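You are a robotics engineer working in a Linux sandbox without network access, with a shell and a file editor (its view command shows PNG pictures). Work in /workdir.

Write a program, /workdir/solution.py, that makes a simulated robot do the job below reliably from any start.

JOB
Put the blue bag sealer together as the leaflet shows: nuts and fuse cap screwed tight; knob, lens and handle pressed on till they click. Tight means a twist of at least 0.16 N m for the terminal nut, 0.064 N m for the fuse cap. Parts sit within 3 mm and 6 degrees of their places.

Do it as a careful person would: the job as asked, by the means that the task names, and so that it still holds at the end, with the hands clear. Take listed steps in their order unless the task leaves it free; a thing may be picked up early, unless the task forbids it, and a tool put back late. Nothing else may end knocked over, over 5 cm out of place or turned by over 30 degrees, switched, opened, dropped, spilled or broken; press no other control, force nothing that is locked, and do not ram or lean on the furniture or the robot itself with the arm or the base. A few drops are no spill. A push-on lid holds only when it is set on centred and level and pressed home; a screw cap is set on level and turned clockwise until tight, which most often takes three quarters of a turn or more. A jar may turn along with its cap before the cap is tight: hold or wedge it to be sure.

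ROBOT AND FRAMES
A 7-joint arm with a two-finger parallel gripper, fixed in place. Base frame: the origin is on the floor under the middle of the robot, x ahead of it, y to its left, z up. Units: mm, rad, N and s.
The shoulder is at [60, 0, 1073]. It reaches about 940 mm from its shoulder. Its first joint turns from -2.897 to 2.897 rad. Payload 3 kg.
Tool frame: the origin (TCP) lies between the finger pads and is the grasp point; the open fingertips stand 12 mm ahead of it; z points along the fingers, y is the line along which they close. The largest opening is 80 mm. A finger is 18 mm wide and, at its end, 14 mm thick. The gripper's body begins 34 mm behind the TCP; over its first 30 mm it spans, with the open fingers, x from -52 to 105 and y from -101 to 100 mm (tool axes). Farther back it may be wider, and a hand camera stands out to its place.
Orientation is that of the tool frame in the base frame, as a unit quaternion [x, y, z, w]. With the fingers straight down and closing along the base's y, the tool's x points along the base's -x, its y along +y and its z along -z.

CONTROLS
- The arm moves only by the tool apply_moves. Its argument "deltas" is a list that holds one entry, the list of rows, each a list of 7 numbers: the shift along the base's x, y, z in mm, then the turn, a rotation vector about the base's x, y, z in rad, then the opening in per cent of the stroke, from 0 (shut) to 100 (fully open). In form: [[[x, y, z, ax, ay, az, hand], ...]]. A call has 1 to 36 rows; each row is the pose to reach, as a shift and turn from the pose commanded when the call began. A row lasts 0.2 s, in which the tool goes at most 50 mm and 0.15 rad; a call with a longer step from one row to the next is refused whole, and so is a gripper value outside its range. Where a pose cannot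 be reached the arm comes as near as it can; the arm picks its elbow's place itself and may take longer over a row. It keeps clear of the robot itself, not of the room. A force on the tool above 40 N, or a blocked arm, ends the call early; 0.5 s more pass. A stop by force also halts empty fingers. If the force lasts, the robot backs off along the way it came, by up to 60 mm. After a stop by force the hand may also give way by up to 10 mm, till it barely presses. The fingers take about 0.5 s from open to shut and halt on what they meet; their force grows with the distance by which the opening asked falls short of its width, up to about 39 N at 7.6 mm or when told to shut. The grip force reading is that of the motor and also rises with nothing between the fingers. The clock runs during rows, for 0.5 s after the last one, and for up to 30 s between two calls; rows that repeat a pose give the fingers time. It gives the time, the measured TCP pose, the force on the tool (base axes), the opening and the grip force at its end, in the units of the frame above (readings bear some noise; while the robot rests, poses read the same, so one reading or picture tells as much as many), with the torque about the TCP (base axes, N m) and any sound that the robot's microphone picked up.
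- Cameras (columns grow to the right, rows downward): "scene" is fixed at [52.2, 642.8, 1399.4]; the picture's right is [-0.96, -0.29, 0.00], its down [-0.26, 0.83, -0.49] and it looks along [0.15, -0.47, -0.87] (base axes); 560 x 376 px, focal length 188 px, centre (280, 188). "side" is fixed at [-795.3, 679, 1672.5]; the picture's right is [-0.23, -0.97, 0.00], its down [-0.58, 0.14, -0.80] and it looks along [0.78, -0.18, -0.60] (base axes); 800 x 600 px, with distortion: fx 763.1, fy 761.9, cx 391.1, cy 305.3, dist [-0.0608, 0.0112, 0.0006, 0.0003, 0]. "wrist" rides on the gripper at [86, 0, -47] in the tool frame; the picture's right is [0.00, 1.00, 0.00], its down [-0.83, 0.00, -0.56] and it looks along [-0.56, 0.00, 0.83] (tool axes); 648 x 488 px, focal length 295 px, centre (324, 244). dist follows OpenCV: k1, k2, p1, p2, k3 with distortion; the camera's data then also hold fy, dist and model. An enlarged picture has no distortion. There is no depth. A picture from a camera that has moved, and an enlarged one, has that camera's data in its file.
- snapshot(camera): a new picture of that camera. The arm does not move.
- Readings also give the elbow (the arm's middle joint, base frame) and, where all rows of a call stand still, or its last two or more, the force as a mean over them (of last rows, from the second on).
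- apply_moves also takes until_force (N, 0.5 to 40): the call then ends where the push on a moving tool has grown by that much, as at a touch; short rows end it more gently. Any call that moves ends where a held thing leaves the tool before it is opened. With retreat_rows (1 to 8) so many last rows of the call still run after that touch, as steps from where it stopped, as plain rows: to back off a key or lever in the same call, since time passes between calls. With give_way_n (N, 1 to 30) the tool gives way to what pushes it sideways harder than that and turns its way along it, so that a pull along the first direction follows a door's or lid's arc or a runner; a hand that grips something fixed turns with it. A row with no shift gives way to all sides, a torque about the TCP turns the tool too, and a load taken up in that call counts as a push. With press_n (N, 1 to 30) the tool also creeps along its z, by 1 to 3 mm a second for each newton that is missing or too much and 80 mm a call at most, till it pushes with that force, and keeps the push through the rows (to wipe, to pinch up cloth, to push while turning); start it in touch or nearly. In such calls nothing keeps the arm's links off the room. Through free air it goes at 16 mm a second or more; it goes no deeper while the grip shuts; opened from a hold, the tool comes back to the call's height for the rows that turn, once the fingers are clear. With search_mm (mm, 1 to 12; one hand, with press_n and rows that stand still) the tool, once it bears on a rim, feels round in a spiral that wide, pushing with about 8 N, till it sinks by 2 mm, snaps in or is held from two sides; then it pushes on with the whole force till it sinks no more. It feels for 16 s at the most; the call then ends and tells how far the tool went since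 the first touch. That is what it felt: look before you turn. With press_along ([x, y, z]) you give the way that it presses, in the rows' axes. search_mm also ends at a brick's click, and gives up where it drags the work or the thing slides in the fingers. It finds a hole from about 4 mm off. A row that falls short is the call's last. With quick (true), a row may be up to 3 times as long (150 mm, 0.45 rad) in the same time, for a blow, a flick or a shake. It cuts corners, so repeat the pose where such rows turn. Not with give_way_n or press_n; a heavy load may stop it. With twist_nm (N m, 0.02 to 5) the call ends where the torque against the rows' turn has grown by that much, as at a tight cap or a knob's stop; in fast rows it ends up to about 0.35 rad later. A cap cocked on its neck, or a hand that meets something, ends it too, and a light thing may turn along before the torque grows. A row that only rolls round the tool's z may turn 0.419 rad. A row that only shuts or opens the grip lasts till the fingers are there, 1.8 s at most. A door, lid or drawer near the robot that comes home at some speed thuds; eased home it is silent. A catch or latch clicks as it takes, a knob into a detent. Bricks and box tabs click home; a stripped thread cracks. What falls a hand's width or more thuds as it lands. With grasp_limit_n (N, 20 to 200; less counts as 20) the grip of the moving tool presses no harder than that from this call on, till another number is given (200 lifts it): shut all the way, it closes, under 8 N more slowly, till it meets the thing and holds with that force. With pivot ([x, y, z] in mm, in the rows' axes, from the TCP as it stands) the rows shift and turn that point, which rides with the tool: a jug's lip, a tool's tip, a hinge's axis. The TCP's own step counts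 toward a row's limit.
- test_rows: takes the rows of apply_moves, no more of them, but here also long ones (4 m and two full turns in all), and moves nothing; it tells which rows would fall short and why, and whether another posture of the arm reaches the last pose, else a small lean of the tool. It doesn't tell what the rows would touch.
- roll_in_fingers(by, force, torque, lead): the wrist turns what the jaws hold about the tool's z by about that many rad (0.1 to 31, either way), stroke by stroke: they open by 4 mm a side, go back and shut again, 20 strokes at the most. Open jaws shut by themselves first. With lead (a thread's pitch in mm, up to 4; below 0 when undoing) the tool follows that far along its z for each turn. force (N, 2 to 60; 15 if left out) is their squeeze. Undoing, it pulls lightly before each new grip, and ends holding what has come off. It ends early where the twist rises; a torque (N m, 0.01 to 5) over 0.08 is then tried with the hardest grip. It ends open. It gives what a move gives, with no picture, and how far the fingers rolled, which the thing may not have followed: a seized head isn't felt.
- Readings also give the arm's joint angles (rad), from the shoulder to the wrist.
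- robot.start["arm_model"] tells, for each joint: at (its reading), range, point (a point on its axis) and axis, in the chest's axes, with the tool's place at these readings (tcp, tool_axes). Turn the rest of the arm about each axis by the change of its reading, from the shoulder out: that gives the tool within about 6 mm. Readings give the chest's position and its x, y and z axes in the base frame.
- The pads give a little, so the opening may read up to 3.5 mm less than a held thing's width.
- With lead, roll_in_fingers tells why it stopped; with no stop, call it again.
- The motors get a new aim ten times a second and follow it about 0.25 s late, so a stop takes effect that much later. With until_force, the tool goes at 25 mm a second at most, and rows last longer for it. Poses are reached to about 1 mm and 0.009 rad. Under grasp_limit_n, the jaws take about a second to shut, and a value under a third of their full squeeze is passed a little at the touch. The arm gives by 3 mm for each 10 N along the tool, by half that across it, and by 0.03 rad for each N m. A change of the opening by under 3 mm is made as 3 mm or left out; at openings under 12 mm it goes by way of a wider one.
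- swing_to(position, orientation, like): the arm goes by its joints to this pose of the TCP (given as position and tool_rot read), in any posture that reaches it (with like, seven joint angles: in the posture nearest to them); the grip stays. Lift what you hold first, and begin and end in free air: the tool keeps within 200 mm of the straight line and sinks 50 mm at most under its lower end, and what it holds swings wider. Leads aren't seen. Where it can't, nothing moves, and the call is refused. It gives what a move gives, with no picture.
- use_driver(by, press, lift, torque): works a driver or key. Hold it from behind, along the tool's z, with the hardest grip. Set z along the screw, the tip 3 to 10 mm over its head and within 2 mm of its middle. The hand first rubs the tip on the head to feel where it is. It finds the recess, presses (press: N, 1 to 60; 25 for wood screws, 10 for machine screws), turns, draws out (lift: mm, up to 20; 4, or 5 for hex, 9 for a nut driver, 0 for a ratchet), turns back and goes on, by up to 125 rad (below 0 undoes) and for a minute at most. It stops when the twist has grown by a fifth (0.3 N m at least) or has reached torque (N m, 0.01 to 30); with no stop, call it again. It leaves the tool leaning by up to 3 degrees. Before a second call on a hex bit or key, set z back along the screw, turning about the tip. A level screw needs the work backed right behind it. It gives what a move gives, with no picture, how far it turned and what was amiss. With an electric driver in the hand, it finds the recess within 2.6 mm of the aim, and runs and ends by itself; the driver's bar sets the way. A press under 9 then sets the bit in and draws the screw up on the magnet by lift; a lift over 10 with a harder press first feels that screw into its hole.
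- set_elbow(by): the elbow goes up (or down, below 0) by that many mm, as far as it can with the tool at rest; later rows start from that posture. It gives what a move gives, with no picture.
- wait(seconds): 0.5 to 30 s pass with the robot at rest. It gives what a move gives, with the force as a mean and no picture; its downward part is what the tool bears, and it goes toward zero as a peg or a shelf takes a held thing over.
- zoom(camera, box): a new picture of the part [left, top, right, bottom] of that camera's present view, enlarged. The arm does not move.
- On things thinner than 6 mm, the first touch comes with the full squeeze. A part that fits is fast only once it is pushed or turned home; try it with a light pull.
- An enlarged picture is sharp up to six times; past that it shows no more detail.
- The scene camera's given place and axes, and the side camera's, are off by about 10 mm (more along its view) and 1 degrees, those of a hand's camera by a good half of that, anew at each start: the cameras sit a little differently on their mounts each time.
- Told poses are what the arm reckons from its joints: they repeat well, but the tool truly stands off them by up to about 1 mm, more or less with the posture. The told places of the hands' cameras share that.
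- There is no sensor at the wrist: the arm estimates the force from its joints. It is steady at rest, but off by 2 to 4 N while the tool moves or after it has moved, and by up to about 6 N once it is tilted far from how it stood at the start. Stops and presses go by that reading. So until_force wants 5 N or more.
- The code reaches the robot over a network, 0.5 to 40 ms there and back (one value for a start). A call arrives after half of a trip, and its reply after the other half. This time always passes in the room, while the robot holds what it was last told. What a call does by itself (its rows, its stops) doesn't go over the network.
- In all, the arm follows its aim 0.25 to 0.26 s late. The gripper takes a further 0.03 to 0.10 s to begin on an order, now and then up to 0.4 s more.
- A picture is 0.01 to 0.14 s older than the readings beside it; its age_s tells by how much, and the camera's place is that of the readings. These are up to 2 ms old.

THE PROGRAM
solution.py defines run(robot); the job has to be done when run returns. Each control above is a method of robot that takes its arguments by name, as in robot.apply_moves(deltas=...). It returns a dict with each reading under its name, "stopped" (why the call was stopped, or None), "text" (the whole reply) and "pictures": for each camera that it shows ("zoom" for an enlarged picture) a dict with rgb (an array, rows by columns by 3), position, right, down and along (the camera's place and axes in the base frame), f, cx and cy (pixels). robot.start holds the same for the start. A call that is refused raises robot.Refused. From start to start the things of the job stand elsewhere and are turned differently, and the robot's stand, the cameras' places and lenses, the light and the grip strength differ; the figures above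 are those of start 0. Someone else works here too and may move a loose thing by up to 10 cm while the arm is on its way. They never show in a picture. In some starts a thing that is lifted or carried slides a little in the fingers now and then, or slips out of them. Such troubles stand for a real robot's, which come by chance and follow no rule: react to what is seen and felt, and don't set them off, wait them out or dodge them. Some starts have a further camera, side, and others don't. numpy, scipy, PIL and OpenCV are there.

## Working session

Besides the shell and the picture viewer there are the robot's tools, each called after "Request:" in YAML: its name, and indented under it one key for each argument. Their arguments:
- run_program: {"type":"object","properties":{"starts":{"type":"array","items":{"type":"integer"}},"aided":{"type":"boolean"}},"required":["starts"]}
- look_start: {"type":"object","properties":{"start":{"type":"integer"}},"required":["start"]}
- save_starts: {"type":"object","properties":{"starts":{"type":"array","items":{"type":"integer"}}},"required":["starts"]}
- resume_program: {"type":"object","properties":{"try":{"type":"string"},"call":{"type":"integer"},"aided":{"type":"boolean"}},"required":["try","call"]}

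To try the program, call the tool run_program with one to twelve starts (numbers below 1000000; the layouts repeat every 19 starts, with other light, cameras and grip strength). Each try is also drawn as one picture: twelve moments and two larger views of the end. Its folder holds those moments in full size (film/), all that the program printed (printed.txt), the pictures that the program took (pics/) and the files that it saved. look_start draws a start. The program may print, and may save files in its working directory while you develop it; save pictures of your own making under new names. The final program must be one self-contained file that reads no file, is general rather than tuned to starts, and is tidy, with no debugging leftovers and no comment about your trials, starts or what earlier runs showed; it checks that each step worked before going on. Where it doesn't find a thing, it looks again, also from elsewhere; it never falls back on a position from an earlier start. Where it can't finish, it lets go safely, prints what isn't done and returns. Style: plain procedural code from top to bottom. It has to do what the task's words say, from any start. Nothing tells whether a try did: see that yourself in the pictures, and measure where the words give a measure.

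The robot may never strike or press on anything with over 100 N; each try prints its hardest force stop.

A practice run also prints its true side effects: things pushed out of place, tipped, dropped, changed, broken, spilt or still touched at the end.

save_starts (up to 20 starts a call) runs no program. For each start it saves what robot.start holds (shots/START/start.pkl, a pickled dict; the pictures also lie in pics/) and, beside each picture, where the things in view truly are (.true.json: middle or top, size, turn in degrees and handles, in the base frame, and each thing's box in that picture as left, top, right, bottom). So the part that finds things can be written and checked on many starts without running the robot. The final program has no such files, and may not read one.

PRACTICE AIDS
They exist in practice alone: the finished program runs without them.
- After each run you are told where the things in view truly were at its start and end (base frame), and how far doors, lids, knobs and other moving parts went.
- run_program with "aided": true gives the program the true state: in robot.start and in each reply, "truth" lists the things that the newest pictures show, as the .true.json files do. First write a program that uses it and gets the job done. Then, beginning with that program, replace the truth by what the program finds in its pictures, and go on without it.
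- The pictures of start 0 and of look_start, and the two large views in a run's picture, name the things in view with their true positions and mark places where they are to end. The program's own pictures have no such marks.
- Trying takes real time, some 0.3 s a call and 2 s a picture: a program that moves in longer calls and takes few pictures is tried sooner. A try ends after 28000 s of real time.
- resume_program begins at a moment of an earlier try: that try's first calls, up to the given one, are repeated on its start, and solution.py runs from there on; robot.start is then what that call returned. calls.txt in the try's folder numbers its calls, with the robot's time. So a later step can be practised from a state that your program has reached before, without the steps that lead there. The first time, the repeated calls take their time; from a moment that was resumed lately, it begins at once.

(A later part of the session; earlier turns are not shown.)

```bash
cd /workdir; head -c 9000 runs/019_start11/dev.txt; echo ......; sed -n '200,203p' runs/019_start11/dev.txt | cut -c1-400; head -150 runs/019_start11/calls.txt | tail -30 | cut -c1-250
```

```text
  spotted [('stand', (348, -136, 4, -0.04)), ('tray', (292, -64, 0, -0.05)), ('bar', (-346, -97, 12, 0.06)), ('element', (-348, -55, 12, 0.05)), ('nut', (240, -51, 4, 0.0)), ('nut', (283, -138, 4, 0.0)), ('cover', (-351, -11, 12, 0.06)), ('rail', (-355, 72, 12, 0.06)), ('rail', (-353, 32, 12, 0.06)), ('fuse', (348, -136, 4, -0.04)), ('cap', (303, -95, 2, 0.0)), ('knob', (291, -51, 3, 0.0)), ('lens', (381, -78, 1, -0.0)), ('arm', (12, -119, 0, -0.01)), ('pin', (354, -40, 17, -0.06)), ('handle', (253, 1, 5, -0.05))]
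== state 0 after call 16 t 24.5
## insulating bar
   look#18 True 0.97 0.97 [0.2 0.2 0.4] [0 0 0] at [-345.6  -97.1   12. ] [ 0  0 56]
   look#20 True 0.92 0.92 [ 0.1 -0.1 -0.2] [0 0 0] at [-345.6  -97.3   11.8] [ 0  1 56]
  grip True w 21.0 force 36.5 at [-299.8  -94.    26.8 heading -3.09 wrist 0.20
   held#25 True 0.88 0.88 [-0.8 -0.2  0.4] [0 2 5] w 21.0
   held#27 True 0.85 0.85 [ 0. -0. -0.] [ 0 -1  0] w 21.0
   case#27 True 0.74 0.74 [ 0.7  0.2 -0.1] [0 0 0]
   held#29 True 0.90 0.90 [ 0. -0.  0.] [0 0 0] w 21.0
   case#29 True 0.73 0.73 [0.  0.  0.1] [ 0  0 -1]
   held#31 True 0.91 0.91 [-0.  0.  0.] [0 2 0] w 21.0
  set_on True [-0.3 -0.   0. ]
   case#36 True 0.71 0.71 [-0.1 -0.1 -0.1] [0 0 0]
   seat#36 0.8 0.71 0.71 0.89 0.95 [0.6 0.1 0.2] [0 0 3]
  INSPECT bar True 0.71 0.71 0.89 0.95 [0.6 0.1 0.2] [0 0 3]
   TRUE insulating bar [34.8 11.  63.8] yaw 0 tilt 0 [60. 68.]
== state 1 after call 36 t 66.1
## heating element
   look#38 True 0.60 0.60 [ 0.4  0.4 -0.1] [0 0 2] at [-348.3  -55.3   12.1] [ 0  1 58]
   look#40 True 0.58 0.57 [ 0.  -0.2  0.1] [ 0  0 -1] at [-348.3  -55.5   12.3] [ 0  1 57]
  grip True w 4.8 force 36.2 at [-267.9  -50.9   20.4 heading -3.09 wrist 0.29
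   held#45 True 0.73 0.72 [-1.  -0.2  0.2] [0 4 3] w 4.8
  #46 apply {} [ -9.1  -8.2 160.1] F [2.0, -0.3, -0.9] w 0.0 | stopped in row 11: the held thing left the tool; the commanded pose is now the measured one
   held#47 False 0.16 0.22 [0. 0. 0.] [0 0 0] w 0.0
   case#47 True 0.72 0.72 [0.2 0.1 0.1] [0 0 0]
   case#52 True 0.70 0.70 [-0.1 -0.  -0.1] [0 0 0]
   seat#52 inf 0.70 0.70 0.19 0.40 None
  INSPECT element False 0.70 0.70 0.19 0.40 None
   TRUE heating element [-133.9  -23.3   61. ] yaw 7 tilt 0 [60. 61.]
  !! LOOK_FOR heating element
   case#60 True 0.70 0.70 [-0.6 -0.   0.3] [ 0  0 -1]
  spotted [('stand', (349, -136, 4, -0.04)), ('tray', (292, -63, 0, -0.05)), ('element', None), ('nut', (284, -137, 4, 0.0)), ('nut', (240, -50, 4, 0.0)), ('cover', (-350, -12, 12, 0.06)), ('rail', (-355, 71, 12, 0.06)), ('rail', (-353, 31, 12, 0.06)), ('fuse', (349, -136, 4, -0.04)), ('cap', (303, -95, 1, 0.0)), ('knob', (290, -50, 2, 0.0)), ('lens', (381, -77, 0, -0.0)), ('arm', (12, -118, 0, -0.01)), ('pin', (354, -39, 17, -0.06)), ('handle', (253, 1, 4, -0.05))]
  found [-133.   -23.9   60.4] [  0   0 139]
   TRUE heating element [-133.2  -23.4   60.6] yaw 8 tilt 0 [60. 61.]
   look#66 True 0.73 0.73 [-0.   0.6 -1. ] [ 0  0 -1] at [-133.1  -23.3   59.4] [  0   0 138]
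   look#68 True 0.72 0.72 [ 0.  -0.1  0.1] [ 0  1 -1] at [-133.1  -23.3   59.5] [  0   0 137]
  grip True w 4.8 force 35.8 at [-211.6  -33.8   68.4 heading 0.13 wrist -2.67
   held#73 True 0.73 0.71 [-0.7  0.2 -0.8] [ 0 13  2] w 4.8
   held#76 True 0.63 0.60 [0.6 0.  0.2] [  0 -10   0] w 4.8
   case#76 True 0.65 0.65 [ 0.7 -0.  -0.3] [0 0 2]
   held#78 True 0.80 0.78 [-0.3 -0.   0.3] [ 0  0 -1] w 4.8
   case#78 True 0.68 0.68 [-0.2  0.   0.1] [0 0 0]
   held#80 True 0.73 0.73 [-0.  -0.   0.2] [ 0 -1  1] w 4.8
  set_on True [ 0.2 -0.3  4.9]
   case#85 True 0.70 0.70 [-0.1  0.1 -0.1] [ 0  0 -1]
   seat#85 1.5 0.70 0.70 0.88 0.87 [-0.6 -0.1 -0.9] [0 4 2]
  INSPECT element True 0.70 0.70 0.88 0.87 [-0.6 -0.1 -0.9] [0 4 2]
   TRUE heating element [34.2 11.6 68.9] yaw 180 tilt 0 [68. 69.]
== state 2 after call 85 t 155.9
## terminal nut by the hinge
   look#87 True 0.85 0.85 [-0.2  0.9 -2.7] [0 0 0] at [ 282.7 -137.     1.4] [ 0  0 -1]
   look#89 True 0.83 0.91 [-0.  -1.   2.6] [0 0 0] at [ 282.6 -138.     4. ] [ 0  0 -1]
  grip True w 21.2 force 36.4 at [ 282.4 -138.6   19.4 heading 1.83 wrist 0.09
   held#94 True 0.96 0.95 [-0.1  0.3  0.1] [2 0 0] w 21.2
   held#96 True 0.68 0.68 [-0. -0. -0.] [ 0 -1  0] w 21.2
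   case#96 True 0.63 0.63 [-0.6 -0.4  0.3] [0 0 0]
   held#98 True 0.82 0.79 [-0.  0.  0.] [2 0 0] w 21.2
   case#98 True 0.57 0.57 [-0.1 -0.3 -0.3] [ 0  0 -1]
   held#100 True 0.84 0.81 [-0.   0.1 -0.1] [1 0 0] w 21.2
   case#100 True 0.58 0.58 [-0.   0.3  0.3] [0 0 0]
   held#102 True 0.84 0.81 [0. 0. 0.] [1 0 0] w 21.2
   case#102 True 0.57 0.57 [ 0.  -0.1 -0.4] [0 0 0]
   held#104 True 0.84 0.79 [-0.  0. -0.] [1 0 0] w 21.2
   case#104 True 0.56 0.56 [ 0.1 -0.1  0.3] [0 0 0]
  #105 apply {'until_force': 8.0} [-75.5  11.2  90.5] F [1.5, -0.5, 0.1] w 21.2 | stopped in row 5: touch
  #106 apply {'until_force': 8.0} [-75.5  11.2  90.4] F [1.1, -0.1, 0.1] w 21.2 | stopped in row 3: touch
   held#107 True 0.82 0.78 [ 0.1 -0.2  0.1] [3 1 0] w 21.2
  set_on True [-0.5 -0.1  6.1]
  #108 roll_ {'by': 15.707963267948966, 'force': 20, 'torque': 0.19, 'lead': 1.0} [-75.4  11.5  88.7] F [1.3, 0.1, -1.5] w 34.5 | fingers rolled: 15.708 strokes: 7
   case#109 True 0.53 0.54 [-0.3 -0.6 -0.1] [0 0 4]
   seat#109 3.8 0.53 0.54 0.27 0.82 [0.  0.2 3.7] [ 5 -7  0]
  #111 roll_ {'by': 15.707963267948966, 'force': 20, 'torque': 0.19, 'lead': 1.0} [-75.   12.7  86.5] F [0.5, 0.1, -0.7] w 34.5 | fingers rolled: 15.708 strokes: 7
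   case#112 True 0.52 0.52 [ 0.2 -0.1  0.2] [0 0 1]
   seat#112 1.5 0.52 0.52 0.83 0.83 [-0.  -0.2  1.4] [ 3 -1  0]
  #114 roll_ {'by': 15.707963267948966, 'force': 20, 'torque': 0.19, 'lead': 1.0} [-75.1  11.9  84.6] F [1.5, 0.5, -0.9] w 34.5 | fingers rolled: 6.754 strokes: 5 stopped: the twist at the wrist rose to the torque asked for
   case#115 True 0.58 0.58 [ 0.  -0.   0.2] [0 0 1]
   seat#115 0.3 0.58 0.58 0.83 0.84 [ 0.  -0.1  0.3] [2 2 0]
  #127 roll_ {'by': 15.707963267948966, 'force': 20, 'torque': 0.19, 'lead': 1.0} [-76.   10.4  85.5] F [1.5, 0.9, -1.3] w 34.5 | fingers rolled: 2.321 strokes: 5 stopped: the twist at the wrist rose to the torque asked for
   case#128 True 0.51 0.51 [-0.8 -0.5 -0.2] [0 0 5]
   seat#128 0.3 0.51 0.51 0.83 0.83 [-0.   0.1  0.3] [4 0 0]
  #140 roll_ {'by': 15.707963267948966, 'force': 20, 'torque': 0.19, 'lead': 1.0} [-75.5  12.6  85.7] F [1.1, 0.9, -1.1] w 34.5 | fingers rolled: 6.248 strokes: 8 stopped: the twist at the wrist rose to the torque asked for
   case#141 True 0.51 0.51 [ 0.2  0.1 -0.2] [0 0 0]
   seat#141 0.3 0.51 0.51 0.82 0.81 [-0.1  0.1  0.2] [4 5 0]
  #153 roll_ {'by': 15.707963267948966, 'force': 20, 'torque': 0.19, 'lead': 1.0} [-75.4  11.7  85.7] F [0.8, -0.1, 0.2] w 35.0 | fingers rolled: 12.235 strokes: 8
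   case#154 True 0.54 0.54 [-0.  -0.2  0.3] [0 0 1]
   seat#154 0.2 0.54 0.54 0.79 0.79 [0.  0.1 0.1] [ 2 -5  0]
  #156 roll_ {'by': 15.707963267948966, 'force': 20, 'torque': 0.19, 'lead': 1.0} [-75.1  12.1  84.3] F [1.2, -0.5, -0.8] w 34.5 | fingers rolled: 0.017 strokes: 2 stopped: the twist at the wrist rose to the torque asked for
   case#157 True 0.56 0.56 [-0.1  0.2 -0.4] [0 1 1]
   seat#157 0.3 0.56 0.56 0.73 0.72 [-0.1  0.   0.2] [3 0 0]
   case#173 True 0.62 0.62 [ 0.3 -0.1  0.3] [0 0 0]
   seat#173 0.2 0.62 0.62 0.85 0.84 [ 0.1  0.1 -0. ] [ 2 -4  0]
  INSPECT nut True 0.62 0.62 0.85 0.84 [ 0.1  0.1 -0. ] [ 2 -4  0]
   TRUE terminal nut [239.1 -51.6   9.6] yaw -42 tilt 0 [ 4. 17.]
   TRUE terminal nut [-75.3  11.2  75.7] yaw -47 tilt 0 [69. 82.]
   look#175 True 0.83 0.83 [ 0.3 -0.5  0.5] [0 0 0] at [-74.7  11.6  69.5] [ 2 -4  0]
   look#177 True 0.83 0.86 [-0.   0.  -0.1] [0 0 0] at [-74.7  11.7  69.4] [ 2 -4  0]
  grip True w 21.8 force 36.7 at [-75.   11.6  88.1 heading 2.09 wrist -0.43
  #181 roll_ {'by': 15.707963267948966, 'force': 20, 'torque': 0.19, 'lead': 1.0} [-75.   11.9  88.4] F [1.5, 0.1, -0.4] w 34.5 | fingers rolled: 4.398 strokes: 6 stopped: the twist at the wrist rose to the torque asked for
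   case#182 True 0.66 0.66 [-0.6  0.3 -0.1] [0 0 1]
   seat#182 0.1 0.66 0.66 0.69 0.69 [-0.   0.   0.1] [0 0 0]
  #194 roll_ {'by': 15.707963267948966, 'force': 20, 'torque': 0.19, 'lead': 1.0} [-75.1  11.4  85.2] F [1.9, -0.5, -1.1] w 34.2 | fingers rolled: 2.88 strokes: 7 stopped: the twist at the wrist rose to the torque asked for
   case#195 True 0.52 0.53 [ 0.4 -0.9  0.2] [0 0 2]
   seat#195 0.2 0.52 0.53 0.86 0.86 [0.  0.  0.2] [3 0 0]
  #207 roll_ {'by': 15.707963267948966, 'force': 20, 'torque': 0.19, 'lead': 1.0} [-74.8  11.8  85.5] F [0.3, 0.2, 0.4] w 34.8 | fingers rolled: 1.553 strokes: 3 stopped: the twist at the wrist rose to the torque asked for
   case#208 True 0.72 0.72 [-0.2  1.2 -0.2] [0 0 2]
   seat#208 0.2 0.72 0.72 0.81 0.81 [ 0.  -0.2  0. ] [-1  5  0]
  #210 apply {} [-74.8  11.6  84.8] F [0.6, 0.7, -1.6] w 34.8 | out of reach, approached as far as the arm can: row 3 (row 3: joint 7 at its end (1 is at the shoulder); short by 0.0 mm and 0.14 rad)
  #211 apply {} [-74.4......
  #304 apply {} [-74.7  11.3  84.7] F [-1.3, 2.7, -2.2] w 22.0 | out of reach, approached as far as the arm can: row 1 (row 1: joint 7 at its end (1 is at the shoulder); short by 0.0 mm and 0.14 rad)
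  #305 apply {} [-74.7  11.3  84.7] F [-1.8, 1.9, -2.2] w 22.0 | out of reach, approached as far as the arm can: row 1 (row 1: joint 7 at its end (1 is at the shoulder); short by 0.0 mm and 0.14 rad)
  #306 apply {} [-74.7  11.3  84.7] F [-3.8, 1.2, -2.0] w 22.0 | out of reach, approached as far as the arm can: row 1 (row 1: joint 7 at its end (1 is at the shoulder); short by 0.0 mm and 0.14 rad)
  #307 apply {} [-74.7  11.3  84.7] F [-3.1, 2.1, -1.8] w 22.0 | out of reach, approached as far as the arm can: row 1 (row 1: joint 7 at its end (1 is at the shoulder); short by 0.0 mm and 0.14 rad)
121 348.1 s apply_moves
122 351.1 s apply_moves
123 352.6 s apply_moves
124 353.7 s apply_moves
125 357.4 s apply_moves
126 358.3 s apply_moves
127 391.3 s roll_in_fingers
128 391.3 s snapshot
129 392.6 s apply_moves
130 394.5 s apply_moves
131 395.6 s apply_moves
132 396.7 s apply_moves
133 400.4 s apply_moves
134 401.5 s apply_moves
135 404.4 s apply_moves
136 405.6 s apply_moves
137 406.7 s apply_moves
138 410.6 s apply_moves
139 411.7 s apply_moves
140 464.5 s roll_in_fingers
141 464.5 s snapshot
142 465.9 s apply_moves
143 467.8 s apply_moves
144 468.9 s apply_moves
145 470.0 s apply_moves
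146 473.7 s apply_moves
147 474.8 s apply_moves
148 477.7 s apply_moves
149 478.9 s apply_moves
150 480.0 s apply_moves
```

```bash
cd /workdir; grep -n '#21[0-4] ' runs/019_start11/dev.txt | cut -c1-330; for s in 5 7; do echo "=== $s"; grep -v 'case#\|held#.* True' runs/019_start$s/dev.txt | cut -c1-230 | grep -v spotted | tail -75; done
```

```text
108:  #210 apply {} [-74.8  11.6  84.8] F [0.6, 0.7, -1.6] w 34.8 | out of reach, approached as far as the arm can: row 3 (row 3: joint 7 at its end (1 is at the shoulder); short by 0.0 mm and 0.14 rad)
109:  #211 apply {} [-74.4  11.5  84.7] F [0.6, 0.9, -1.8] w 34.8 | out of reach, approached as far as the arm can: row 1 (row 1: joint 7 at its end (1 is at the shoulder); short by 0.0 mm and 0.14 rad)
110:  #214 apply {} [-74.9  11.4  84.6] F [-0.4, 2.5, -1.7] w 22.0 | out of reach, approached as far as the arm can: row 1 (row 1: joint 7 at its end (1 is at the shoulder); short by 0.0 mm and 0.105 rad)
=== 5
   look#233 True 0.58 0.60 [-2.   0.4  1.7] [0 0 1] at [-313.3  -11.7   12.2] [  0  -1 406]
  grip True w 27.8 force 34.8 at [-340.8  -23.4   26.6 heading 0.41 wrist -2.46
  set_on True [-0.4 -0.2  0.5]
   seat#256 9.0 0.79 0.79 0.70 0.58 [-2.4  1.1 -4.6] [ 0 42 -1]
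  INSPECT cover False 0.79 0.79 0.70 0.58 [-2.4  1.1 -4.6] [ 0 42 -1]
   TRUE strip cover [35.1 12.3 74.2] yaw 180 tilt 180 [69. 79.]
   look#258 True 0.75 0.76 [0.1 0.6 0.5] [0 0 4] at [32.7 13.8 56.9] [ 0 42  3]
   look#260 True 0.65 0.90 [-0.4 -0.6 -0.3] [ 0  0 -5] at [32.3 13.2 56.6] [ 0 42 -2]
  #263 apply {'until_force': 8.0} [62.4 13.  72.5] F [-1.9, 0.0, 2.0] w 38.6 | stopped in row 2: touch
  grip True w 28.0 force 35.1 at [62.5 12.9 72.5 heading 3.13 wrist 0.92
  #271 apply {'until_force': 8.0} [63.8 12.7 72.9] F [-1.7, 1.0, 1.5] w 28.0 | stopped in row 7: touch
  #272 apply {'until_force': 8.0} [63.6 13.2 72.9] F [-0.7, 0.9, 1.9] w 28.0 | stopped in row 3: touch
  #276 apply {'until_force': 8.0} [63.9 11.9 72.7] F [-0.4, -1.0, 0.4] w 27.8 | stopped in row 5: touch
  #277 apply {'until_force': 8.0} [63.1 12.3 72.8] F [-1.1, 0.1, 0.0] w 27.8 | stopped in row 3: touch
  #285 apply {'until_force': 8.0} [64.2 13.3 72.4] F [-1.8, 0.6, 0.4] w 27.8 | stopped in row 4: touch
  #286 apply {'until_force': 8.0} [63.9 13.  72.4] F [-1.2, 0.9, 1.8] w 27.8 | stopped in row 4: touch
  #290 apply {'until_force': 8.0} [63.1 10.7 72.7] F [-0.2, 0.3, -0.2] w 27.8 | stopped in row 4: touch
  #291 apply {'until_force': 8.0} [63.1 10.8 72.7] F [-1.7, 0.3, 1.1] w 27.8 | stopped in row 3: touch
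  #297 apply {'until_force': 8.0} [64.8 12.3 72.7] F [0.1, 0.3, 0.1] w 27.8 | stopped in row 5: touch
  #298 apply {'until_force': 8.0} [64.9 12.2 72.7] F [-0.6, -0.1, 0.7] w 27.8 | stopped in row 3: touch
  #304 apply {'until_force': 8.0} [63.6 11.7 73. ] F [-1.0, 0.2, 1.4] w 27.8 | stopped in row 5: touch
  #305 apply {'until_force': 8.0} [63.1 12.5 72.8] F [-1.6, -0.9, 1.5] w 27.8 | stopped in row 2: touch
  set_on False [ 0.2 -0.4 12.5]
   seat#314 3.9 0.78 0.78 0.57 0.56 [-0.5  1.9  0.2] [ -2  -1 -20]
  INSPECT cover False 0.78 0.78 0.57 0.56 [-0.5  1.9  0.2] [ -2  -1 -20]
   TRUE strip cover [35.1 13.6 74.2] yaw 180 tilt 180 [69. 79.]
   look#316 True 0.62 0.62 [-0.3  0.4  0.2] [ 0  0 29] at [34.2 14.3 61.4] [-2 -1  9]
   look#318 True 0.80 0.83 [ 0.1  0.5 -0.2] [  0   0 -13] at [34.3 14.9 61.2] [-2 -1 -3]
  grip True w 27.8 force 35.2 at [65.  14.5 75.8 heading 3.13 wrist 0.93
  #332 apply {'until_force': 8.0} [66.7 12.1 82.5] F [-2.0, -0.4, 2.1] w 27.7 | stopped in row 7: touch
  #333 apply {'until_force': 8.0} [67.1 12.4 82.7] F [-1.1, -0.5, 1.8] w 27.7 | stopped in row 3: touch
  #339 apply {'until_force': 8.0} [66.4 12.1 82.7] F [-1.6, -0.2, 0.4] w 27.5 | stopped in row 5: touch
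  #340 apply {'until_force': 8.0} [66.3 12.5 82.7] F [-0.9, 0.6, -0.3] w 27.5 | stopped in row 3: touch
  #346 apply {'until_force': 8.0} [66.6 12.9 82.4] F [-1.3, 0.0, 1.4] w 27.5 | stopped in row 5: touch
  #347 apply {'until_force': 8.0} [66.5 13.  82.5] F [-1.2, 0.3, 1.4] w 27.5 | stopped in row 3: touch
  #353 apply {'until_force': 8.0} [66.9 11.5 82.9] F [-0.1, 0.0, -0.6] w 27.5 | stopped in row 4: touch
  #354 apply {'until_force': 8.0} [67.  11.7 82.8] F [-0.6, 0.3, 1.2] w 27.5 | stopped in row 3: touch
  #360 apply {'until_force': 8.0} [67.6 12.4 82.4] F [-1.1, -0.1, 0.5] w 27.5 | stopped in row 6: touch
  #361 apply {'until_force': 8.0} [67.6 12.6 82.4] F [-1.6, -0.3, 0.5] w 27.5 | stopped in row 3: touch
  #365 apply {'until_force': 8.0} [65.4 12.3 82.4] F [-2.6, -0.3, 1.4] w 27.5 | stopped in row 6: touch
  #366 apply {'until_force': 8.0} [65.4 12.3 82.4] F [-2.1, 0.1, 1.1] w 27.5 | stopped in row 4: touch
  set_on False [ 0.4 -0.4 12.7]
  #370 apply {'until_force': 8.0} [64.5 14.6 82. ] F [-1.5, 0.1, 0.6] w 27.7 | stopped in row 11: touch
  #371 apply {'until_force': 8.0} [64.7 14.4 82.4] F [-0.6, 1.6, 2.6] w 27.7 | stopped in row 3: touch
   seat#376 14.4 0.80 0.80 0.45 0.69 [-1.9  4.2  4.1] [ -1  94 -15]
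  INSPECT cover False 0.80 0.80 0.45 0.69 [-1.9  4.2  4.1] [ -1  94 -15]
   TRUE strip cover [34.3 15.6 74.3] yaw 180 tilt 172 [67. 81.]
   look#379 True 0.69 0.76 [-0.6 -1.4 -7.1] [ 0  0 14] at [31.8 14.8 58.1] [-1 94 -1]
   look#381 True 0.64 0.70 [ 0.8  1.1 -4. ] [0 0 8] at [32.2 15.9 54. ] [ 0 94  7]
  grip True w 28.3 force 35.3 at [ 3.1 14.8 72.4 heading 0.01 wrist -2.30
  set_on True [0.1 0.1 0. ]
   seat#402 3.1 0.76 0.76 0.81 0.67 [ 0.6  2.2 -0.1] [-1  1  9]
  INSPECT cover False 0.76 0.76 0.81 0.67 [ 0.6  2.2 -0.1] [-1  1  9]
   TRUE strip cover [36.3 15.  74.1] yaw 1 tilt 180 [69. 79.]
   look#404 True 0.83 0.82 [-0.6 -0.2 -0.4] [0 0 1] at [35.  13.9 60.4] [-1  1 10]
   look#406 True 0.77 0.78 [0.5 2.2 0.6] [0 0 0] at [35.5 16.2 61. ] [-1  1  9]
  grip True w 27.8 force 35.0 at [65.4 15.6 75.  heading -3.14 wrist 0.94
  #422 apply {'until_force': 8.0} [64.8 13.8 75.2] F [-0.8, 0.5, 0.9] w 27.8 | stopped in row 7: touch
  #423 apply {'until_force': 8.0} [65.1 13.9 75.2] F [-1.2, 0.1, 1.1] w 27.8 | stopped in row 4: touch
  #431 apply {'until_force': 8.0} [66.7 12.5 75.3] F [-1.2, 0.0, 2.2] w 27.7 | stopped in row 6: touch
  #432 apply {'until_force': 8.0} [65.9 13.4 75.4] F [-1.7, 0.4, 1.5] w 27.7 | stopped in row 3: touch
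  #438 apply {'until_force': 8.0} [66.1 14.3 75.1] F [-1.7, 0.8, 1.8] w 27.7 | stopped in row 6: touch
  #439 apply {'until_force': 8.0} [65.9 13.4 75.2] F [-1.2, -0.8, 0.4] w 27.7 | stopped in row 3: touch
  #443 apply {'until_force': 8.0} [65.1 12.4 75.4] F [-1.9, -0.7, -0.2] w 27.7 | stopped in row 6: touch
  #444 apply {'until_force': 8.0} [65.9 11.5 75.1] F [-1.2, -0.3, 0.9] w 27.7 | stopped in row 3: touch
  #450 apply {'until_force': 8.0} [66.9 12.7 75. ] F [-1.1, -0.3, 0.6] w 27.7 | stopped in row 5: touch
  #451 apply {'until_force': 8.0} [66.2 11.6 75.1] F [-0.2, 0.9, -0.7] w 27.7 | stopped in row 4: touch
  #457 apply {'until_force': 8.0} [64.7 13.3 74.9] F [-0.5, -0.8, 1.5] w 27.7 | stopped in row 6: touch
  #458 apply {'until_force': 8.0} [64.8 11.8 74.9] F [-0.4, -0.9, 2.8] w 27.7 | stopped in row 3: touch
  set_on False [ 0.3  0.5 13. ]
  #462 apply {'until_force': 8.0} [64.8 15.5 79.9] F [-1.7, 1.2, 1.7] w 27.7 | stopped in row 12: touch
  #463 apply {'until_force': 8.0} [64.9 15.5 79.9] F [-1.4, 0.3, 1.7] w 27.7 | stopped in row 3: touch
   seat#468 14.5 0.77 0.77 0.41 0.62 [-1.   5.2  4.1] [ -1 100   0]
  INSPECT cover False 0.77 0.77 0.41 0.62 [-1.   5.2  4.1] [ -1 100   0]
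   TRUE strip cover [35.6 17.4 74.2] yaw 0 tilt 172 [67. 80.]
=== 7
== state 0 after call 16 t 24.0
## insulating bar
   look#18 True 0.95 0.95 [-0.4  0.4  0.7] [0 0 0] at [-360.2 -167.1   11.9] [  0   0 -66]
   look#20 True 0.87 0.90 [ 0.   0.4 -0.3] [0 0 0] at [-360.2 -166.8   11.5] [  0   0 -66]
  grip True w 20.9 force 33.1 at [-315.5 -169.4   26.8 heading 3.08 wrist 0.02
  #26 apply {} [-34.3 -40.1 160.2] F [0.7, -0.5, 0.6] w 0.0 | stopped in row 12: the held thing left the tool; the commanded pose is now the measured one
   held#27 False 0.15 0.21 [0. 0. 0.] [0 0 0] w 0.0
   seat#32 inf 0.69 0.69 0.08 0.17 None
  INSPECT bar False 0.69 0.69 0.08 0.17 None
   TRUE insulating bar [-110.   -73.6   10.2] yaw -5 tilt 3 [ 0. 22.]
  !! LOOK_FOR insulating bar
  found [-111.6  -76.2   13.1] [   0    1 -120]
   TRUE insulating bar [-109.7  -72.4   10.9] yaw -5 tilt 3 [ 0. 22.]
   look#46 True 0.86 0.87 [0.6 3.8 1.2] [ 0  0 33] at [-110.5  -72.5   14.2] [  0   1 -86]
  #47 apply {} [-66.6 -76.5  90.1] F [1.8, -2.1, -0.5] w 79.4 | stopped in row 4: the force on the tool passed its limit at 40 N (the readings are from after the stop); the commanded pose is now the measured one
   look#48 True 0.76 0.72 [ 0.1  0.1 -0.1] [ 0  1 -2] at [-110.4  -72.4   14.1] [  0   1 -88]
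  #49 apply {} [-65.9 -70.1  88.8] F [-2.4, -2.6, 3.3] w 31.9 | stopped in row 5: the force on the tool passed its limit at 47 N (the readings are from after the stop); the commanded pose is now the measured one
  #50 apply {'until_force': 8.0} [-65.9 -70.3  89.1] F [-0.9, -2.2, 3.5] w 31.9 | stopped in row 3: touch
  #51 apply {'until_force': 8.0} [-65.6 -70.1  89.2] F [0.0, -1.2, 1.1] w 32.3 | stopped in row 3: touch
  grip False w 80.2 force 0.1 at [-65.3 -70.8 133.3 heading 3.05 wrist 0.42
   seat#56 inf 0.68 0.68 0.08 0.17 None
  INSPECT bar False 0.68 0.68 0.08 0.17 None
   TRUE insulating bar [-110.2  -73.1   10.3] yaw -5 tilt 3 [ 0. 22.]
  !! LOOK_FOR insulating bar
  found [-111.6  -76.1   13. ] [   0    1 -119]
   TRUE insulating bar [-109.5  -72.7   10.9] yaw -5 tilt 3 [ 0. 22.]
   look#70 True 0.88 0.88 [0.7 3.4 1.2] [ 0  0 33] at [-110.5  -72.8   14.1] [  0   1 -86]
  #71 apply {} [-66.1 -77.5  90.4] F [1.5, -0.5, -0.2] w 80.2 | stopped in row 4: the force on the tool passed its limit at 40 N (the readings are from after the stop); the commanded pose is now the measured one
   look#72 True 0.76 0.72 [ 0.1 -0.   0.1] [ 0  1 -2] at [-110.4  -72.8   14.2] [  0   1 -88]
  #73 apply {} [-66.5 -78.   71.8] F [-0.9, -1.3, 1.9] w 32.3 | stopped in row 5: the force on the tool passed its limit at 40 N (the readings are from after the stop); the commanded pose is now the measured one
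  #74 apply {'until_force': 8.0} [-66.3 -77.7  71.8] F [-0.6, -1.7, 0.4] w 32.3 | stopped in row 2: touch
  #75 apply {'until_force': 8.0} [-66.2 -77.6  71.9] F [0.8, -0.2, 0.3] w 32.3 | stopped in row 2: touch
  grip False w 80.2 force 0.1 at [-66.6 -78.2 116.8 heading 3.05 wrist 0.42
   seat#80 inf 0.72 0.72 0.13 0.13 None
  INSPECT bar False 0.72 0.72 0.13 0.13 None
   TRUE insulating bar [-110.2  -73.4   10.4] yaw -5 tilt 3 [ 0. 22.]
  !! LOOK_FOR insulating bar
  found [-123.7  -71.6    7.4] [   0    1 -113]
   TRUE insulating bar [-109.7  -72.6   10.8] yaw -5 tilt 3 [ 0. 22.]
   look#94 True 0.75 0.74 [5.4 0.5 1.1] [ 0  0 28] at [-118.2  -71.7    8.6] [  0   1 -85]
  #95 apply {} [-75.4 -73.4  89.2] F [2.0, -0.6, 0.2] w 76.0 | stopped in row 4: the force on the tool passed its limit at 54 N (the readings are from after the stop); the commanded pose is now the measured one
   look#96 True 0.75 0.69 [ 6.9 -0.2  4.6] [0 1 1] at [-111.4  -72.5   13.2] [  0   1 -84]
  #97 apply {} [-75.8 -68.6  88.6] F [-2.6, -2.8, 8.0] w 31.5 | stopped in row 5: the force on the tool passed its limit at 46 N (the readings are from after the stop); the commanded pose is now the measured one
  #98 apply {'until_force': 8.0} [-75.9 -68.4  88.8] F [-2.4, -1.4, 5.2] w 31.5 | stopped in row 3: touch
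  #99 apply {'until_force': 8.0} [-75.6 -67.7  89. ] F [0.5, -2.6, 4.4] w 31.5 | stopped in row 2: touch
  grip False w 79.4 force 0.1 at [-75.1 -68.1 133.5 heading 3.06 wrist 0.41
   seat#104 inf 0.70 0.70 0.09 0.16 None
  INSPECT bar False 0.70 0.70 0.09 0.16 None
   TRUE insulating bar [-110.   -73.5   10. ] yaw -5 tilt 3 [ 0. 22.]
  !! LOOK_FOR insulating bar
  found [-372.9   17.7   -1.9] [  0   0 -66]
   TRUE insulating bar [-109.6  -72.6   10.9] yaw -5 tilt 3 [ 0. 22.]
   look#118 True 0.75 0.78 [8.6 4.5 5.5] [ 0  0 -3] at [-364.1   21.6    3.6] [  0   0 -69]
   look#120 True 0.71 0.66 [16.3 -0.4  7.1] [0 0 3] at [-347.9   20.1   10.6] [  0   0 -67]
  #122 apply {'until_force': 8.0} [-303.2   17.8   34. ] F [0.3, 0.1, 1.8] w 31.5 | stopped in row 7: touch
  #123 apply {'until_force': 8.0} [-303.2   18.    34. ] F [0.3, -0.4, 2.5] w 31.5 | stopped in row 3: touch
  grip False w 80.2 force 0.0 at [-303.4   18.1   79.1 heading 3.08 wrist 0.19
   seat#129 inf 0.71 0.71 0.06 0.16 None
  INSPECT bar False 0.71 0.71 0.06 0.16 None
   TRUE insulating bar [-110.   -73.5   10.3] yaw -5 tilt 3 [ 0. 22.]
  !! LOOK_FOR insulating bar
  found [-123.6  -72.1    8. ] [   0    1 -113]
   TRUE insulating bar [-109.6  -72.9   10.9] yaw -5 tilt 3 [ 0. 22.]
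   look#143 True 0.73 0.73 [5.7 1.1 0.8] [ 0  0 29] at [-117.8  -71.6    8.8] [  0   1 -85]
  #144 apply {} [-75.1 -73.7  89.9] F [-1.4, -0.3, 2.5] w 79.8 | stopped in row 4: the force on the tool passed its limit at 40 N (the readings are from after the stop); the commanded pose is now the measured one
   look#145 True 0.77 0.74 [ 6.8 -0.2  5. ] [ 0  1 -2] at [-111.1  -72.4   13.8] [  0   1 -86]
  #146 apply {} [-72.5 -68.1  88.7] F [-0.6, -1.8, 0.9] w 32.7 | stopped in row 5: the force on the tool passed its limit at 53 N (the readings are from after the stop); the commanded pose is now the measured one
  #147 apply {'until_force': 8.0} [-72.6 -68.2  88.6] F [0.1, -1.1, 2.4] w 32.3 | stopped in row 1: touch
  #148 apply {'until_force': 8.0} [-72.5 -67.7  88.9] F [0.8, -1.9, 2.1] w 32.3 | stopped in row 2: touch
  grip False w 80.2 force 0.0 at [-73.2 -67.8 133.8 heading 3.05 wrist 0.41
   seat#153 inf 0.70 0.70 0.07 0.16 None
  INSPECT bar False 0.70 0.70 0.07 0.16 None
   TRUE insulating bar [-110.2  -73.2   10.1] yaw -5 tilt 3 [ 0. 22.]
```

```bash
cd /workdir; grep -v 'case#\|held#.* True' runs/019_start5/dev.txt | cut -c1-230 | grep -v spotted | sed -n '/## strip cover/,/look#233/p'; echo; echo ==== drops; grep -n "left the tool" runs/01[6-9]*/dev.txt | cut -c1-140; echo === slides;  grep -h "held#.* True" runs/019_start{5,7,8,9,10}/dev.txt | python3 -c "
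import sys,re
for l in sys.stdin:
    m=re.findall(r'\[([^\]]*)\]',l); a=[float(x) for x in m[0].split()]; b=[float(x) for x in m[1].split()]
    if max(map(abs,a))>1.5 or max(map(abs,b))>20: print(l.rstrip())
"
```

```text
## strip cover
   look#203 True 0.87 0.87 [ 0.1  0.1 -0. ] [0 0 1] at [-321.1  -61.8   11.1] [-1 -3 33]
   look#205 True 0.88 0.89 [ 0.1 -0.1  0.1] [0 0 0] at [-321.   -61.9   11.2] [-1 -3 33]
  grip True w 27.7 force 35.8 at [-291.   -60.2   25.8 heading -3.10 wrist 0.36
  #211 apply {} [-243.3  -50.8  160.2] F [-1.2, 0.4, -0.9] w 0.0 | stopped in row 6: the held thing left the tool; the commanded pose is now the measured one
   held#212 False 0.21 0.73 [-14.6  -0.2  17. ] [  0 325  -2] w 0.0
   seat#217 inf 0.78 0.78 0.48 0.53 None
  INSPECT cover False 0.78 0.78 0.48 0.53 None
   TRUE strip cover [-312.8  -10.5   25.2] yaw 24 tilt 180 [21. 31.]
  !! LOOK_FOR strip cover
  found [-313.6  -10.    11.7] [  0   0 384]
   TRUE strip cover [-312.5  -10.5   25.2] yaw 24 tilt 180 [21. 31.]
   look#231 True 0.65 0.62 [ 1.6 -2.  -1.2] [ 0  0 21] at [-311.4  -11.3   10.5] [  0   0 405]
   look#233 True 0.58 0.60 [-2.   0.4  1.7] [0 0 1] at [-313.3  -11.7   12.2] [  0  -1 406]

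==== drops
runs/017_start3/dev.txt:83:  #142 apply {} [145.   18.  167.5] F [-0.8, -2.2, 0.8] w 0.0 | stopped in row 4: the held thing left the tool; t
runs/017_start3/dev.txt:110:  #196 apply {} [ 78.7 -43.8 203.8] F [-0.4, 0.0, -0.5] w 0.0 | stopped in row 3: the held thing left the tool; 
runs/019_start10/dev.txt:166:  #302 apply {} [-300.5   39.7  159.7] F [1.7, 1.0, -0.5] w 0.0 | stopped in row 4: the held thing left the too
runs/019_start11/dev.txt:24:  #46 apply {} [ -9.1  -8.2 160.1] F [2.0, -0.3, -0.9] w 0.0 | stopped in row 11: the held thing left the tool; 
runs/019_start5/dev.txt:118:  #211 apply {} [-243.3  -50.8  160.2] F [-1.2, 0.4, -0.9] w 0.0 | stopped in row 6: the held thing left the too
runs/019_start7/dev.txt:8:  #26 apply {} [-34.3 -40.1 160.2] F [0.7, -0.5, 0.6] w 0.0 | stopped in row 12: the held thing left the tool; the
=== slides
   held#238 True 0.52 0.45 [ 1.6 -0.2  1.1] [  0 -38  -6] w 27.8
   held#245 True 0.53 0.44 [-0.7  0.7 -2.6] [-1 35  9] w 27.8
   held#266 True 0.37 0.66 [-0.2 -0.9  6.6] [  3 -73  10] w 28.0
   held#268 True 0.58 0.58 [2.  0.4 2.1] [  1 -18   7] w 28.0
   held#273 True 0.51 0.70 [-0.1  0.2  3. ] [ 0 20 -7] w 28.0
   held#292 True 0.49 0.49 [ 1.2  0.3 -1. ] [ 0 24  6] w 27.8
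   held#294 True 0.45 0.71 [-1.3 -0.3  0.9] [  0 -24  -6] w 27.8
   held#323 True 0.43 0.57 [ 1.  -0.1 -4.8] [   0 -117    1] w 27.7
   held#336 True 0.57 0.71 [-0.3 -0.4  3.2] [ 0 39  5] w 27.7
   held#386 True 0.54 0.52 [2.  0.8 3.3] [ -1 -71  -7] w 28.3
   held#411 True 0.51 0.48 [-0.3 -0.7  1.7] [ 1 24  0] w 27.8
   held#415 True 0.50 0.68 [-1.8 -0.3  1.2] [  1 -38  -6] w 27.8
   held#419 True 0.56 0.55 [1.9 0.4 1.3] [ -1 -28   9] w 27.8
   held#424 True 0.49 0.49 [0.8 0.9 0.9] [-1 43  0] w 27.8
   held#426 True 0.44 0.57 [-0.8 -0.8 -1.1] [  1 -53   0] w 27.8
   held#445 True 0.73 0.47 [-0.1  0.7  1.6] [ 0  1 -9] w 27.7
   held#234 True 0.52 0.66 [-5.5  8.9 -3.9] [78 45  0] w 5.3
   held#293 True 0.72 0.85 [ 0.4  0.1 -0.9] [  0 -46  -3] w 11.8
   held#83 True 0.56 0.56 [ 0.8 -1.3 -1.7] [1 0 0] w 21.2
   held#85 True 0.73 0.76 [-0.1  0.1 -2.5] [ 0 -1  0] w 21.0
   held#199 True 0.86 0.88 [-0.4 -0.4 -2.3] [-2  1  0] w 21.2
   held#281 True 0.73 0.73 [-1.6 -0.   0.1] [0 3 4] w 27.5
```

```bash
cd /workdir; for s in 8 9 10; do echo "=== $s"; grep -v 'case#\|held#.* True' runs/019_start$s/dev.txt | cut -c1-200 | grep -v spotted | grep '##\|INSPECT\|!!\|grip False\|set_on False\|left the\|limit\|reach' ; done
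```

```text
=== 8
## insulating bar
  INSPECT bar True 0.79 0.79 0.95 0.94 [1.1 0.5 0.1] [ 0  1 -2]
## heating element
  INSPECT element True 0.77 0.77 0.92 0.92 [ 0.4  0.2 -0.2] [-1  0  4]
## terminal nut by the hinge
  INSPECT nut True 0.66 0.66 0.81 0.82 [ 0.1  0.2 -0.1] [ 0 -1  0]
## terminal nut at the free end
  INSPECT nut True 0.78 0.78 0.80 0.80 [-0.3  0.3 -0. ] [2 4 0]
## strip cover
  INSPECT cover True 0.76 0.76 0.87 0.86 [0.8 0.  0.1] [ 0  3 -4]
## back clamp rail
  INSPECT rail True 0.76 0.76 0.94 0.93 [ 0.6 -0.6  0.1] [ 0 -2 -1]
## front clamp rail
  INSPECT rail True 0.71 0.71 0.94 0.94 [0.7 0.2 0.2] [ 0 -1  2]
## fuse
  INSPECT fuse True 0.65 0.65 0.78 0.76 [-0.   0.1 -0.4] [0 2 0]
## fuse cap
  INSPECT cap True 0.64 0.64 0.58 0.59 [-0.1  0.6 -0.2] [2 2 0]
## timer knob
  INSPECT knob True 0.66 0.66 0.75 0.75 [ 0.2 -0.3  0.7] [ 0 -3  0]
## lamp lens
  grip False w 79.9 force 0.2 at [ 408.8 -179.8   69.3 heading 2.35 wrist 0.64
  !! LOOK_FOR lamp lens
  grip False w 79.7 force 0.1 at [ 408.2 -179.8   68.8 heading 2.36 wrist 0.65
  !! LOOK_FOR lamp lens
  grip False w 79.9 force 0.0 at [ 409.  -179.4   69.1 heading 2.36 wrist 0.65
  !! LOOK_FOR lamp lens
=== 9
## insulating bar
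  INSPECT bar True 0.68 0.68 0.86 0.89 [0.2 0.6 0.1] [ 0 -1 -1]
## heating element
  INSPECT element True 0.71 0.71 0.89 0.87 [-0.7  0.4 -1. ] [0 4 1]
## terminal nut by the hinge
  INSPECT nut True 0.61 0.61 0.79 0.80 [ 0.   0.4 -0.4] [2 0 0]
## terminal nut at the free end
  INSPECT nut True 0.76 0.76 0.78 0.78 [-0.3  0.2  0.1] [3 5 0]
  INSPECT nut True 0.75 0.75 0.74 0.74 [-0.3  0.4 -0.2] [3 1 0]
## strip cover
  INSPECT cover True 0.68 0.68 0.81 0.81 [0.4 0.9 0.1] [ 0 -1  7]
## back clamp rail
  INSPECT rail True 0.67 0.67 0.89 0.90 [ 1.1 -0.1  0.8] [  0 -10   2]
## front clamp rail
  INSPECT rail True 0.68 0.68 0.92 0.92 [0.8 1.  0.2] [ 2 -3  0]
## fuse
  INSPECT fuse True 0.62 0.62 0.74 0.72 [ 0.4  0.4 -0.2] [0 3 0]
## fuse cap
  INSPECT cap True 0.60 0.60 0.60 0.61 [ 0.2  0.5 -0.1] [5 1 0]
## timer knob
  INSPECT knob True 0.60 0.60 0.73 0.73 [ 0.3 -0.5  0.9] [ 0 -4  0]
## lamp lens
  INSPECT lens True 0.62 0.62 0.76 0.76 [-0.2 -0.8  0.3] [-2  2  0]
## pressure arm
  grip False w 79.5 force 0.0 at [  15.3 -141.3   84.8 heading 2.92 wrist 0.55
  !! LOOK_FOR pressure arm
  grip False w 79.5 force 0.1 at [  16.2 -141.2   85.1 heading 2.92 wrist 0.54
  !! LOOK_FOR pressure arm
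  set_on False [-0.3 -0.9 44.9]
  INSPECT arm False 0.80 0.80 0.35 0.52 [6.3 1.  9.1] [-13 -20   9]
  grip False w 79.5 force 0.1 at [ 40.8  13.4 160.4 heading -3.14 wrist 0.81
  INSPECT arm False 0.79 0.79 0.32 0.35 None
  !! LOOK_FOR pressure arm
  set_on False [-0.7 -0.  45.3]
  INSPECT arm False 0.79 0.79 0.34 0.53 [5.8 1.1 9.2] [-12 -20   9]
  grip False w 79.5 force 0.0 at [ 40.1  14.  160.3 heading -3.13 wrist 0.82
  INSPECT arm False 0.80 0.80 0.36 0.49 None
=== 10
## insulating bar
  INSPECT bar True 0.76 0.76 0.89 0.97 [ 0.7 -0.2  0.1] [0 0 2]
## heating element
  INSPECT element True 0.75 0.75 0.93 0.91 [ 0.3 -0.1 -0.3] [-1  0 -3]
## terminal nut by the hinge
  grip False w 80.0 force 0.0 at [ 245.3 -144.1   62.1 heading 1.84 wrist -0.04
  !! LOOK_FOR terminal nut by the hinge
  INSPECT nut True 0.65 0.65 0.85 0.85 [ 0.   0.2 -0.1] [ 1 -2  0]
  INSPECT nut True 0.65 0.65 0.85 0.84 [ 0.   0.2 -0.1] [ 1 -2  0]
## terminal nut at the free end
  INSPECT nut True 0.77 0.77 0.84 0.84 [-0.2  0.3 -0. ] [2 3 0]
## strip cover
  INSPECT cover True 0.74 0.74 0.86 0.86 [ 0.7 -0.7  0.1] [2 1 5]
## back clamp rail
  #302 apply {} [-300.5   39.7  159.7] F [1.7, 1.0, -0.5] w 0.0 | stopped in row 4: the held thing left the tool; the commanded pose is now the measured one
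  INSPECT rail False 0.74 0.74 0.36 0.35 None
  !! LOOK_FOR back clamp rail
  grip False w 79.5 force 0.0 at [-300.1    0.2   81.5 heading -3.14 wrist 0.21
  INSPECT rail False 0.74 0.74 0.34 0.37 None
  !! LOOK_FOR back clamp rail
  grip False w 80.0 force 0.1 at [-301.     1.3   81.7 heading -3.13 wrist 0.22
  INSPECT rail False 0.78 0.78 0.30 0.37 None
  !! LOOK_FOR back clamp rail
  grip False w 80.0 force 0.0 at [-317.8    0.7   82.1 heading -3.14 wrist 0.19
  INSPECT rail False 0.78 0.78 0.32 0.41 None
  !! LOOK_FOR back clamp rail
  grip False w 80.0 force 0.1 at [-301.5    0.6   81.6 heading -3.13 wrist 0.22
  INSPECT rail False 0.77 0.77 0.41 0.30 None
  !! LOOK_FOR back clamp rail
  grip False w 79.5 force 0.1 at [-302.4    1.2   82.3 heading -3.13 wrist 0.22
  INSPECT rail False 0.76 0.76 0.37 0.31 None
```

```bash
cd /workdir; ls -la --time-style=full-iso runs/019_start8 | cut -c30-; tail -1 runs/019_start8/calls.txt; sed -n '/## lamp lens/,$p' runs/019_start8/dev.txt | cut -c1-210 | grep -v 'spotted\|case#' | head -12; sed -n '/## pressure arm/,$p' runs/019_start9/dev.txt | cut -c1-210 | grep -v 'spotted' | head -42; nproc; free -g | head -2
```

```text
 4096 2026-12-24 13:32:19.114764951 +0000 .
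 4096 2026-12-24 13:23:54.666746513 +0000 ..
 8521 1970-01-01 00:00:00.000000000 +0000 calls.txt
17296 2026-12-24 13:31:58.198764186 +0000 dev.txt
 4096 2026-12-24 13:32:19.074764949 +0000 film
60157 1970-01-01 00:00:00.000000000 +0000 film.png
31454 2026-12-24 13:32:02.018764326 +0000 log.pkl
12288 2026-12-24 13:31:50.772454871 +0000 pics
   96 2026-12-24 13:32:02.002342842 +0000 printed.txt
68306 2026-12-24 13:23:44.521501234 +0000 solution.py
66555 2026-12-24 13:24:58.249430619 +0000 state_0.pkl
66752 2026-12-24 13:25:12.617043213 +0000 state_1.pkl
66752 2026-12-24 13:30:46.000183382 +0000 state_10.pkl
66752 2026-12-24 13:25:25.311810316 +0000 state_2.pkl
66752 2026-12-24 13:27:07.215477632 +0000 state_3.pkl
66752 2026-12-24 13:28:40.972089094 +0000 state_4.pkl
66752 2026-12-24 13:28:54.108126431 +0000 state_5.pkl
66752 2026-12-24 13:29:09.893946530 +0000 state_6.pkl
66752 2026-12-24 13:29:23.107509283 +0000 state_7.pkl
66752 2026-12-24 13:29:37.595525119 +0000 state_8.pkl
66752 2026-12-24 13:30:30.504676475 +0000 state_9.pkl
376 921.6 s apply_moves
## lamp lens
   look#299 True 0.64 0.65 [-0.3  0.3 -1.8] [0 0 0] at [ 408.5 -179.6   -1.5] [ 0  2 -5]
   look#301 True 0.64 0.66 [ 0.1 -0.   0.2] [0 0 0] at [ 408.6 -179.6   -1.4] [ 0  2 -5]
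  #303 apply {'until_force': 8.0} [ 409.1 -179.8   24.5] F [0.1, -0.7, 2.4] w 27.1 | stopped in row 6: touch
  #304 apply {'until_force': 8.0} [ 409.3 -179.5   24.5] F [-1.4, -1.2, 3.3] w 27.4 | stopped in row 2: touch
  grip False w 79.9 force 0.2 at [ 408.8 -179.8   69.3 heading 2.35 wrist 0.64
  !! LOOK_FOR lamp lens
  found [ 408.5 -180.2    0.2] [0 0 0]
   TRUE lamp lens [ 409.  -179.6    6.4] yaw 168 tilt 0 [ 0. 15.]
   look#321 True 0.63 0.63 [-0.3  0.4 -2. ] [0 0 0] at [ 408.2 -179.8   -1.8] [0 0 0]
   look#323 True 0.65 0.69 [ 0.  -0.2 -0.1] [0 0 0] at [ 408.2 -179.9   -1.9] [0 0 0]
  #325 apply {'until_force': 8.0} [ 408.4 -179.6   24.4] F [0.2, 0.5, 0.9] w 27.6 | stopped in row 6: touch
## pressure arm
   look#415 True 0.73 0.74 [0.2 0.6 0.9] [0 0 1] at [ -18.7 -133.1    0.8] [   0    1 -218]
   look#417 True 0.71 0.71 [ 0.2  0.  -0.6] [0 0 0] at [ -18.5 -133.1    0.2] [   0    1 -217]
  #419 apply {'until_force': 8.0} [  16.2 -140.3   41.2] F [1.0, -0.1, 0.1] w 45.5 | stopped in row 6: touch
  #420 apply {'until_force': 8.0} [  16.1 -140.    40.2] F [-0.2, -0.3, 0.4] w 45.5 | stopped in row 3: touch
  grip False w 79.5 force 0.0 at [  15.3 -141.3   84.8 heading 2.92 wrist 0.55
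  !! LOOK_FOR pressure arm
   case#431 True 0.68 0.68 [-0.5  0.5 -0.1] [ 0  0 -2]
  found [ -18.2 -134.     0. ] [   0    1 -217]
   TRUE blue pressure arm [ -17.9 -133.9   22. ] yaw -12 tilt 0 [ 0. 45.]
   look#437 True 0.67 0.67 [-0.   0.7  0.9] [0 0 1] at [ -18.1 -133.4    0.9] [   0    0 -216]
   look#439 True 0.67 0.71 [ 0.1 -0.1 -0.7] [ 0 -1  0] at [ -18.  -133.5    0.2] [   0    0 -216]
  #441 apply {'until_force': 8.0} [  16.4 -141.2   41.9] F [-0.7, -2.4, 0.0] w 45.5 | stopped in row 5: touch
  #442 apply {'until_force': 8.0} [  16.8 -140.9   40.7] F [-0.8, -2.8, 0.6] w 45.5 | stopped in row 3: touch
  grip False w 79.5 force 0.1 at [  16.2 -141.2   85.1 heading 2.92 wrist 0.54
  !! LOOK_FOR pressure arm
   case#453 True 0.66 0.67 [-0.1  0.2  0. ] [0 0 0]
  found [ -41.6 -129.     0.6] [   0    0 -218]
   TRUE blue pressure arm [ -17.7 -134.1   22. ] yaw -12 tilt 0 [ 0. 45.]
   look#459 True 0.60 0.60 [1.7 0.4 1. ] [0 0 3] at [ -39.9 -129.     1.6] [   0    0 -215]
   look#461 True 0.53 0.54 [-0.   0.1 -0.9] [0 0 0] at [ -39.8 -128.9    0.7] [   0    0 -215]
  #463 apply {'until_force': 8.0} [  -6.6 -135.7   37.1] F [1.0, 0.3, 0.0] w 45.5 | stopped in row 7: touch
  #464 apply {'until_force': 8.0} [  -6.6 -135.9   35.6] F [0.7, -0.2, 2.3] w 45.5 | stopped in row 3: touch
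  grip True w 35.5 force 39.4 at [  -6.7 -136.1   35.7 heading 2.93 wrist 0.50
   held#467 True 0.39 0.39 [-0.2 -0.1 -0.5] [1 0 1] w 35.5
   held#469 True 0.38 0.38 [-0.1  0.1 -0.2] [-1  2  1] w 35.5
   case#469 True 0.87 0.64 [ 0.   0.4 -0. ] [0 0 2]
   held#471 True 0.38 0.37 [0. 0. 0.] [-1  0  0] w 35.5
   case#471 True 0.73 0.73 [ 0.2 -0.5  0. ] [0 0 0]
   held#473 True 0.38 0.38 [ 0.   0.  -0.1] [-1 -1  0] w 35.5
   case#473 True 0.79 0.76 [ 0.2  0.1 -0.1] [0 0 1]
  #474 apply {'until_force': 8.0} [ 33.4  11.9 116.7] F [0.9, -0.9, 0.4] w 35.5 | stopped in row 17: touch
  #475 apply {'until_force': 8.0} [ 33.5  12.  116.7] F [0.8, -1.5, 1.9] w 35.5 | stopped in row 3: touch
   held#476 True 0.35 0.32 [ 0.2 -0.  -0.1] [ 0 -8 -2] w 35.5
   held#478 True 0.37 0.37 [-0.2  0.   0. ] [-1  5  1] w 35.5
   case#478 True 0.69 0.25 [-0.  0.  0.] [0 0 0]
   held#480 True 0.39 0.39 [ 0. -0. -0.] [-1  0  0] w 35.5
   case#480 True 0.73 0.73 [ 0.2  0.2 -0.1] [0 0 0]
  #481 apply {'until_force': 8.0} [ 33.3  12.  116.4] F [1.4, 0.1, 1.1] w 35.5 | stopped in row 17: touch
  #482 apply {'until_force': 8.0} [ 33.3  11.9 116.4] F [1.3, 0.3, 1.2] w 35.5 | stopped in row 3: touch
   held#483 True 0.38 0.38 [ 0.2 -0.  -0.1] [-1 -9  0] w 35.5
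   held#485 True 0.42 0.42 [-0. -0.  0.] [0 1 0] w 35.5
2
               total        used        free      shared  buff/cache   available
Mem:               3           0           3           0           0           3
```

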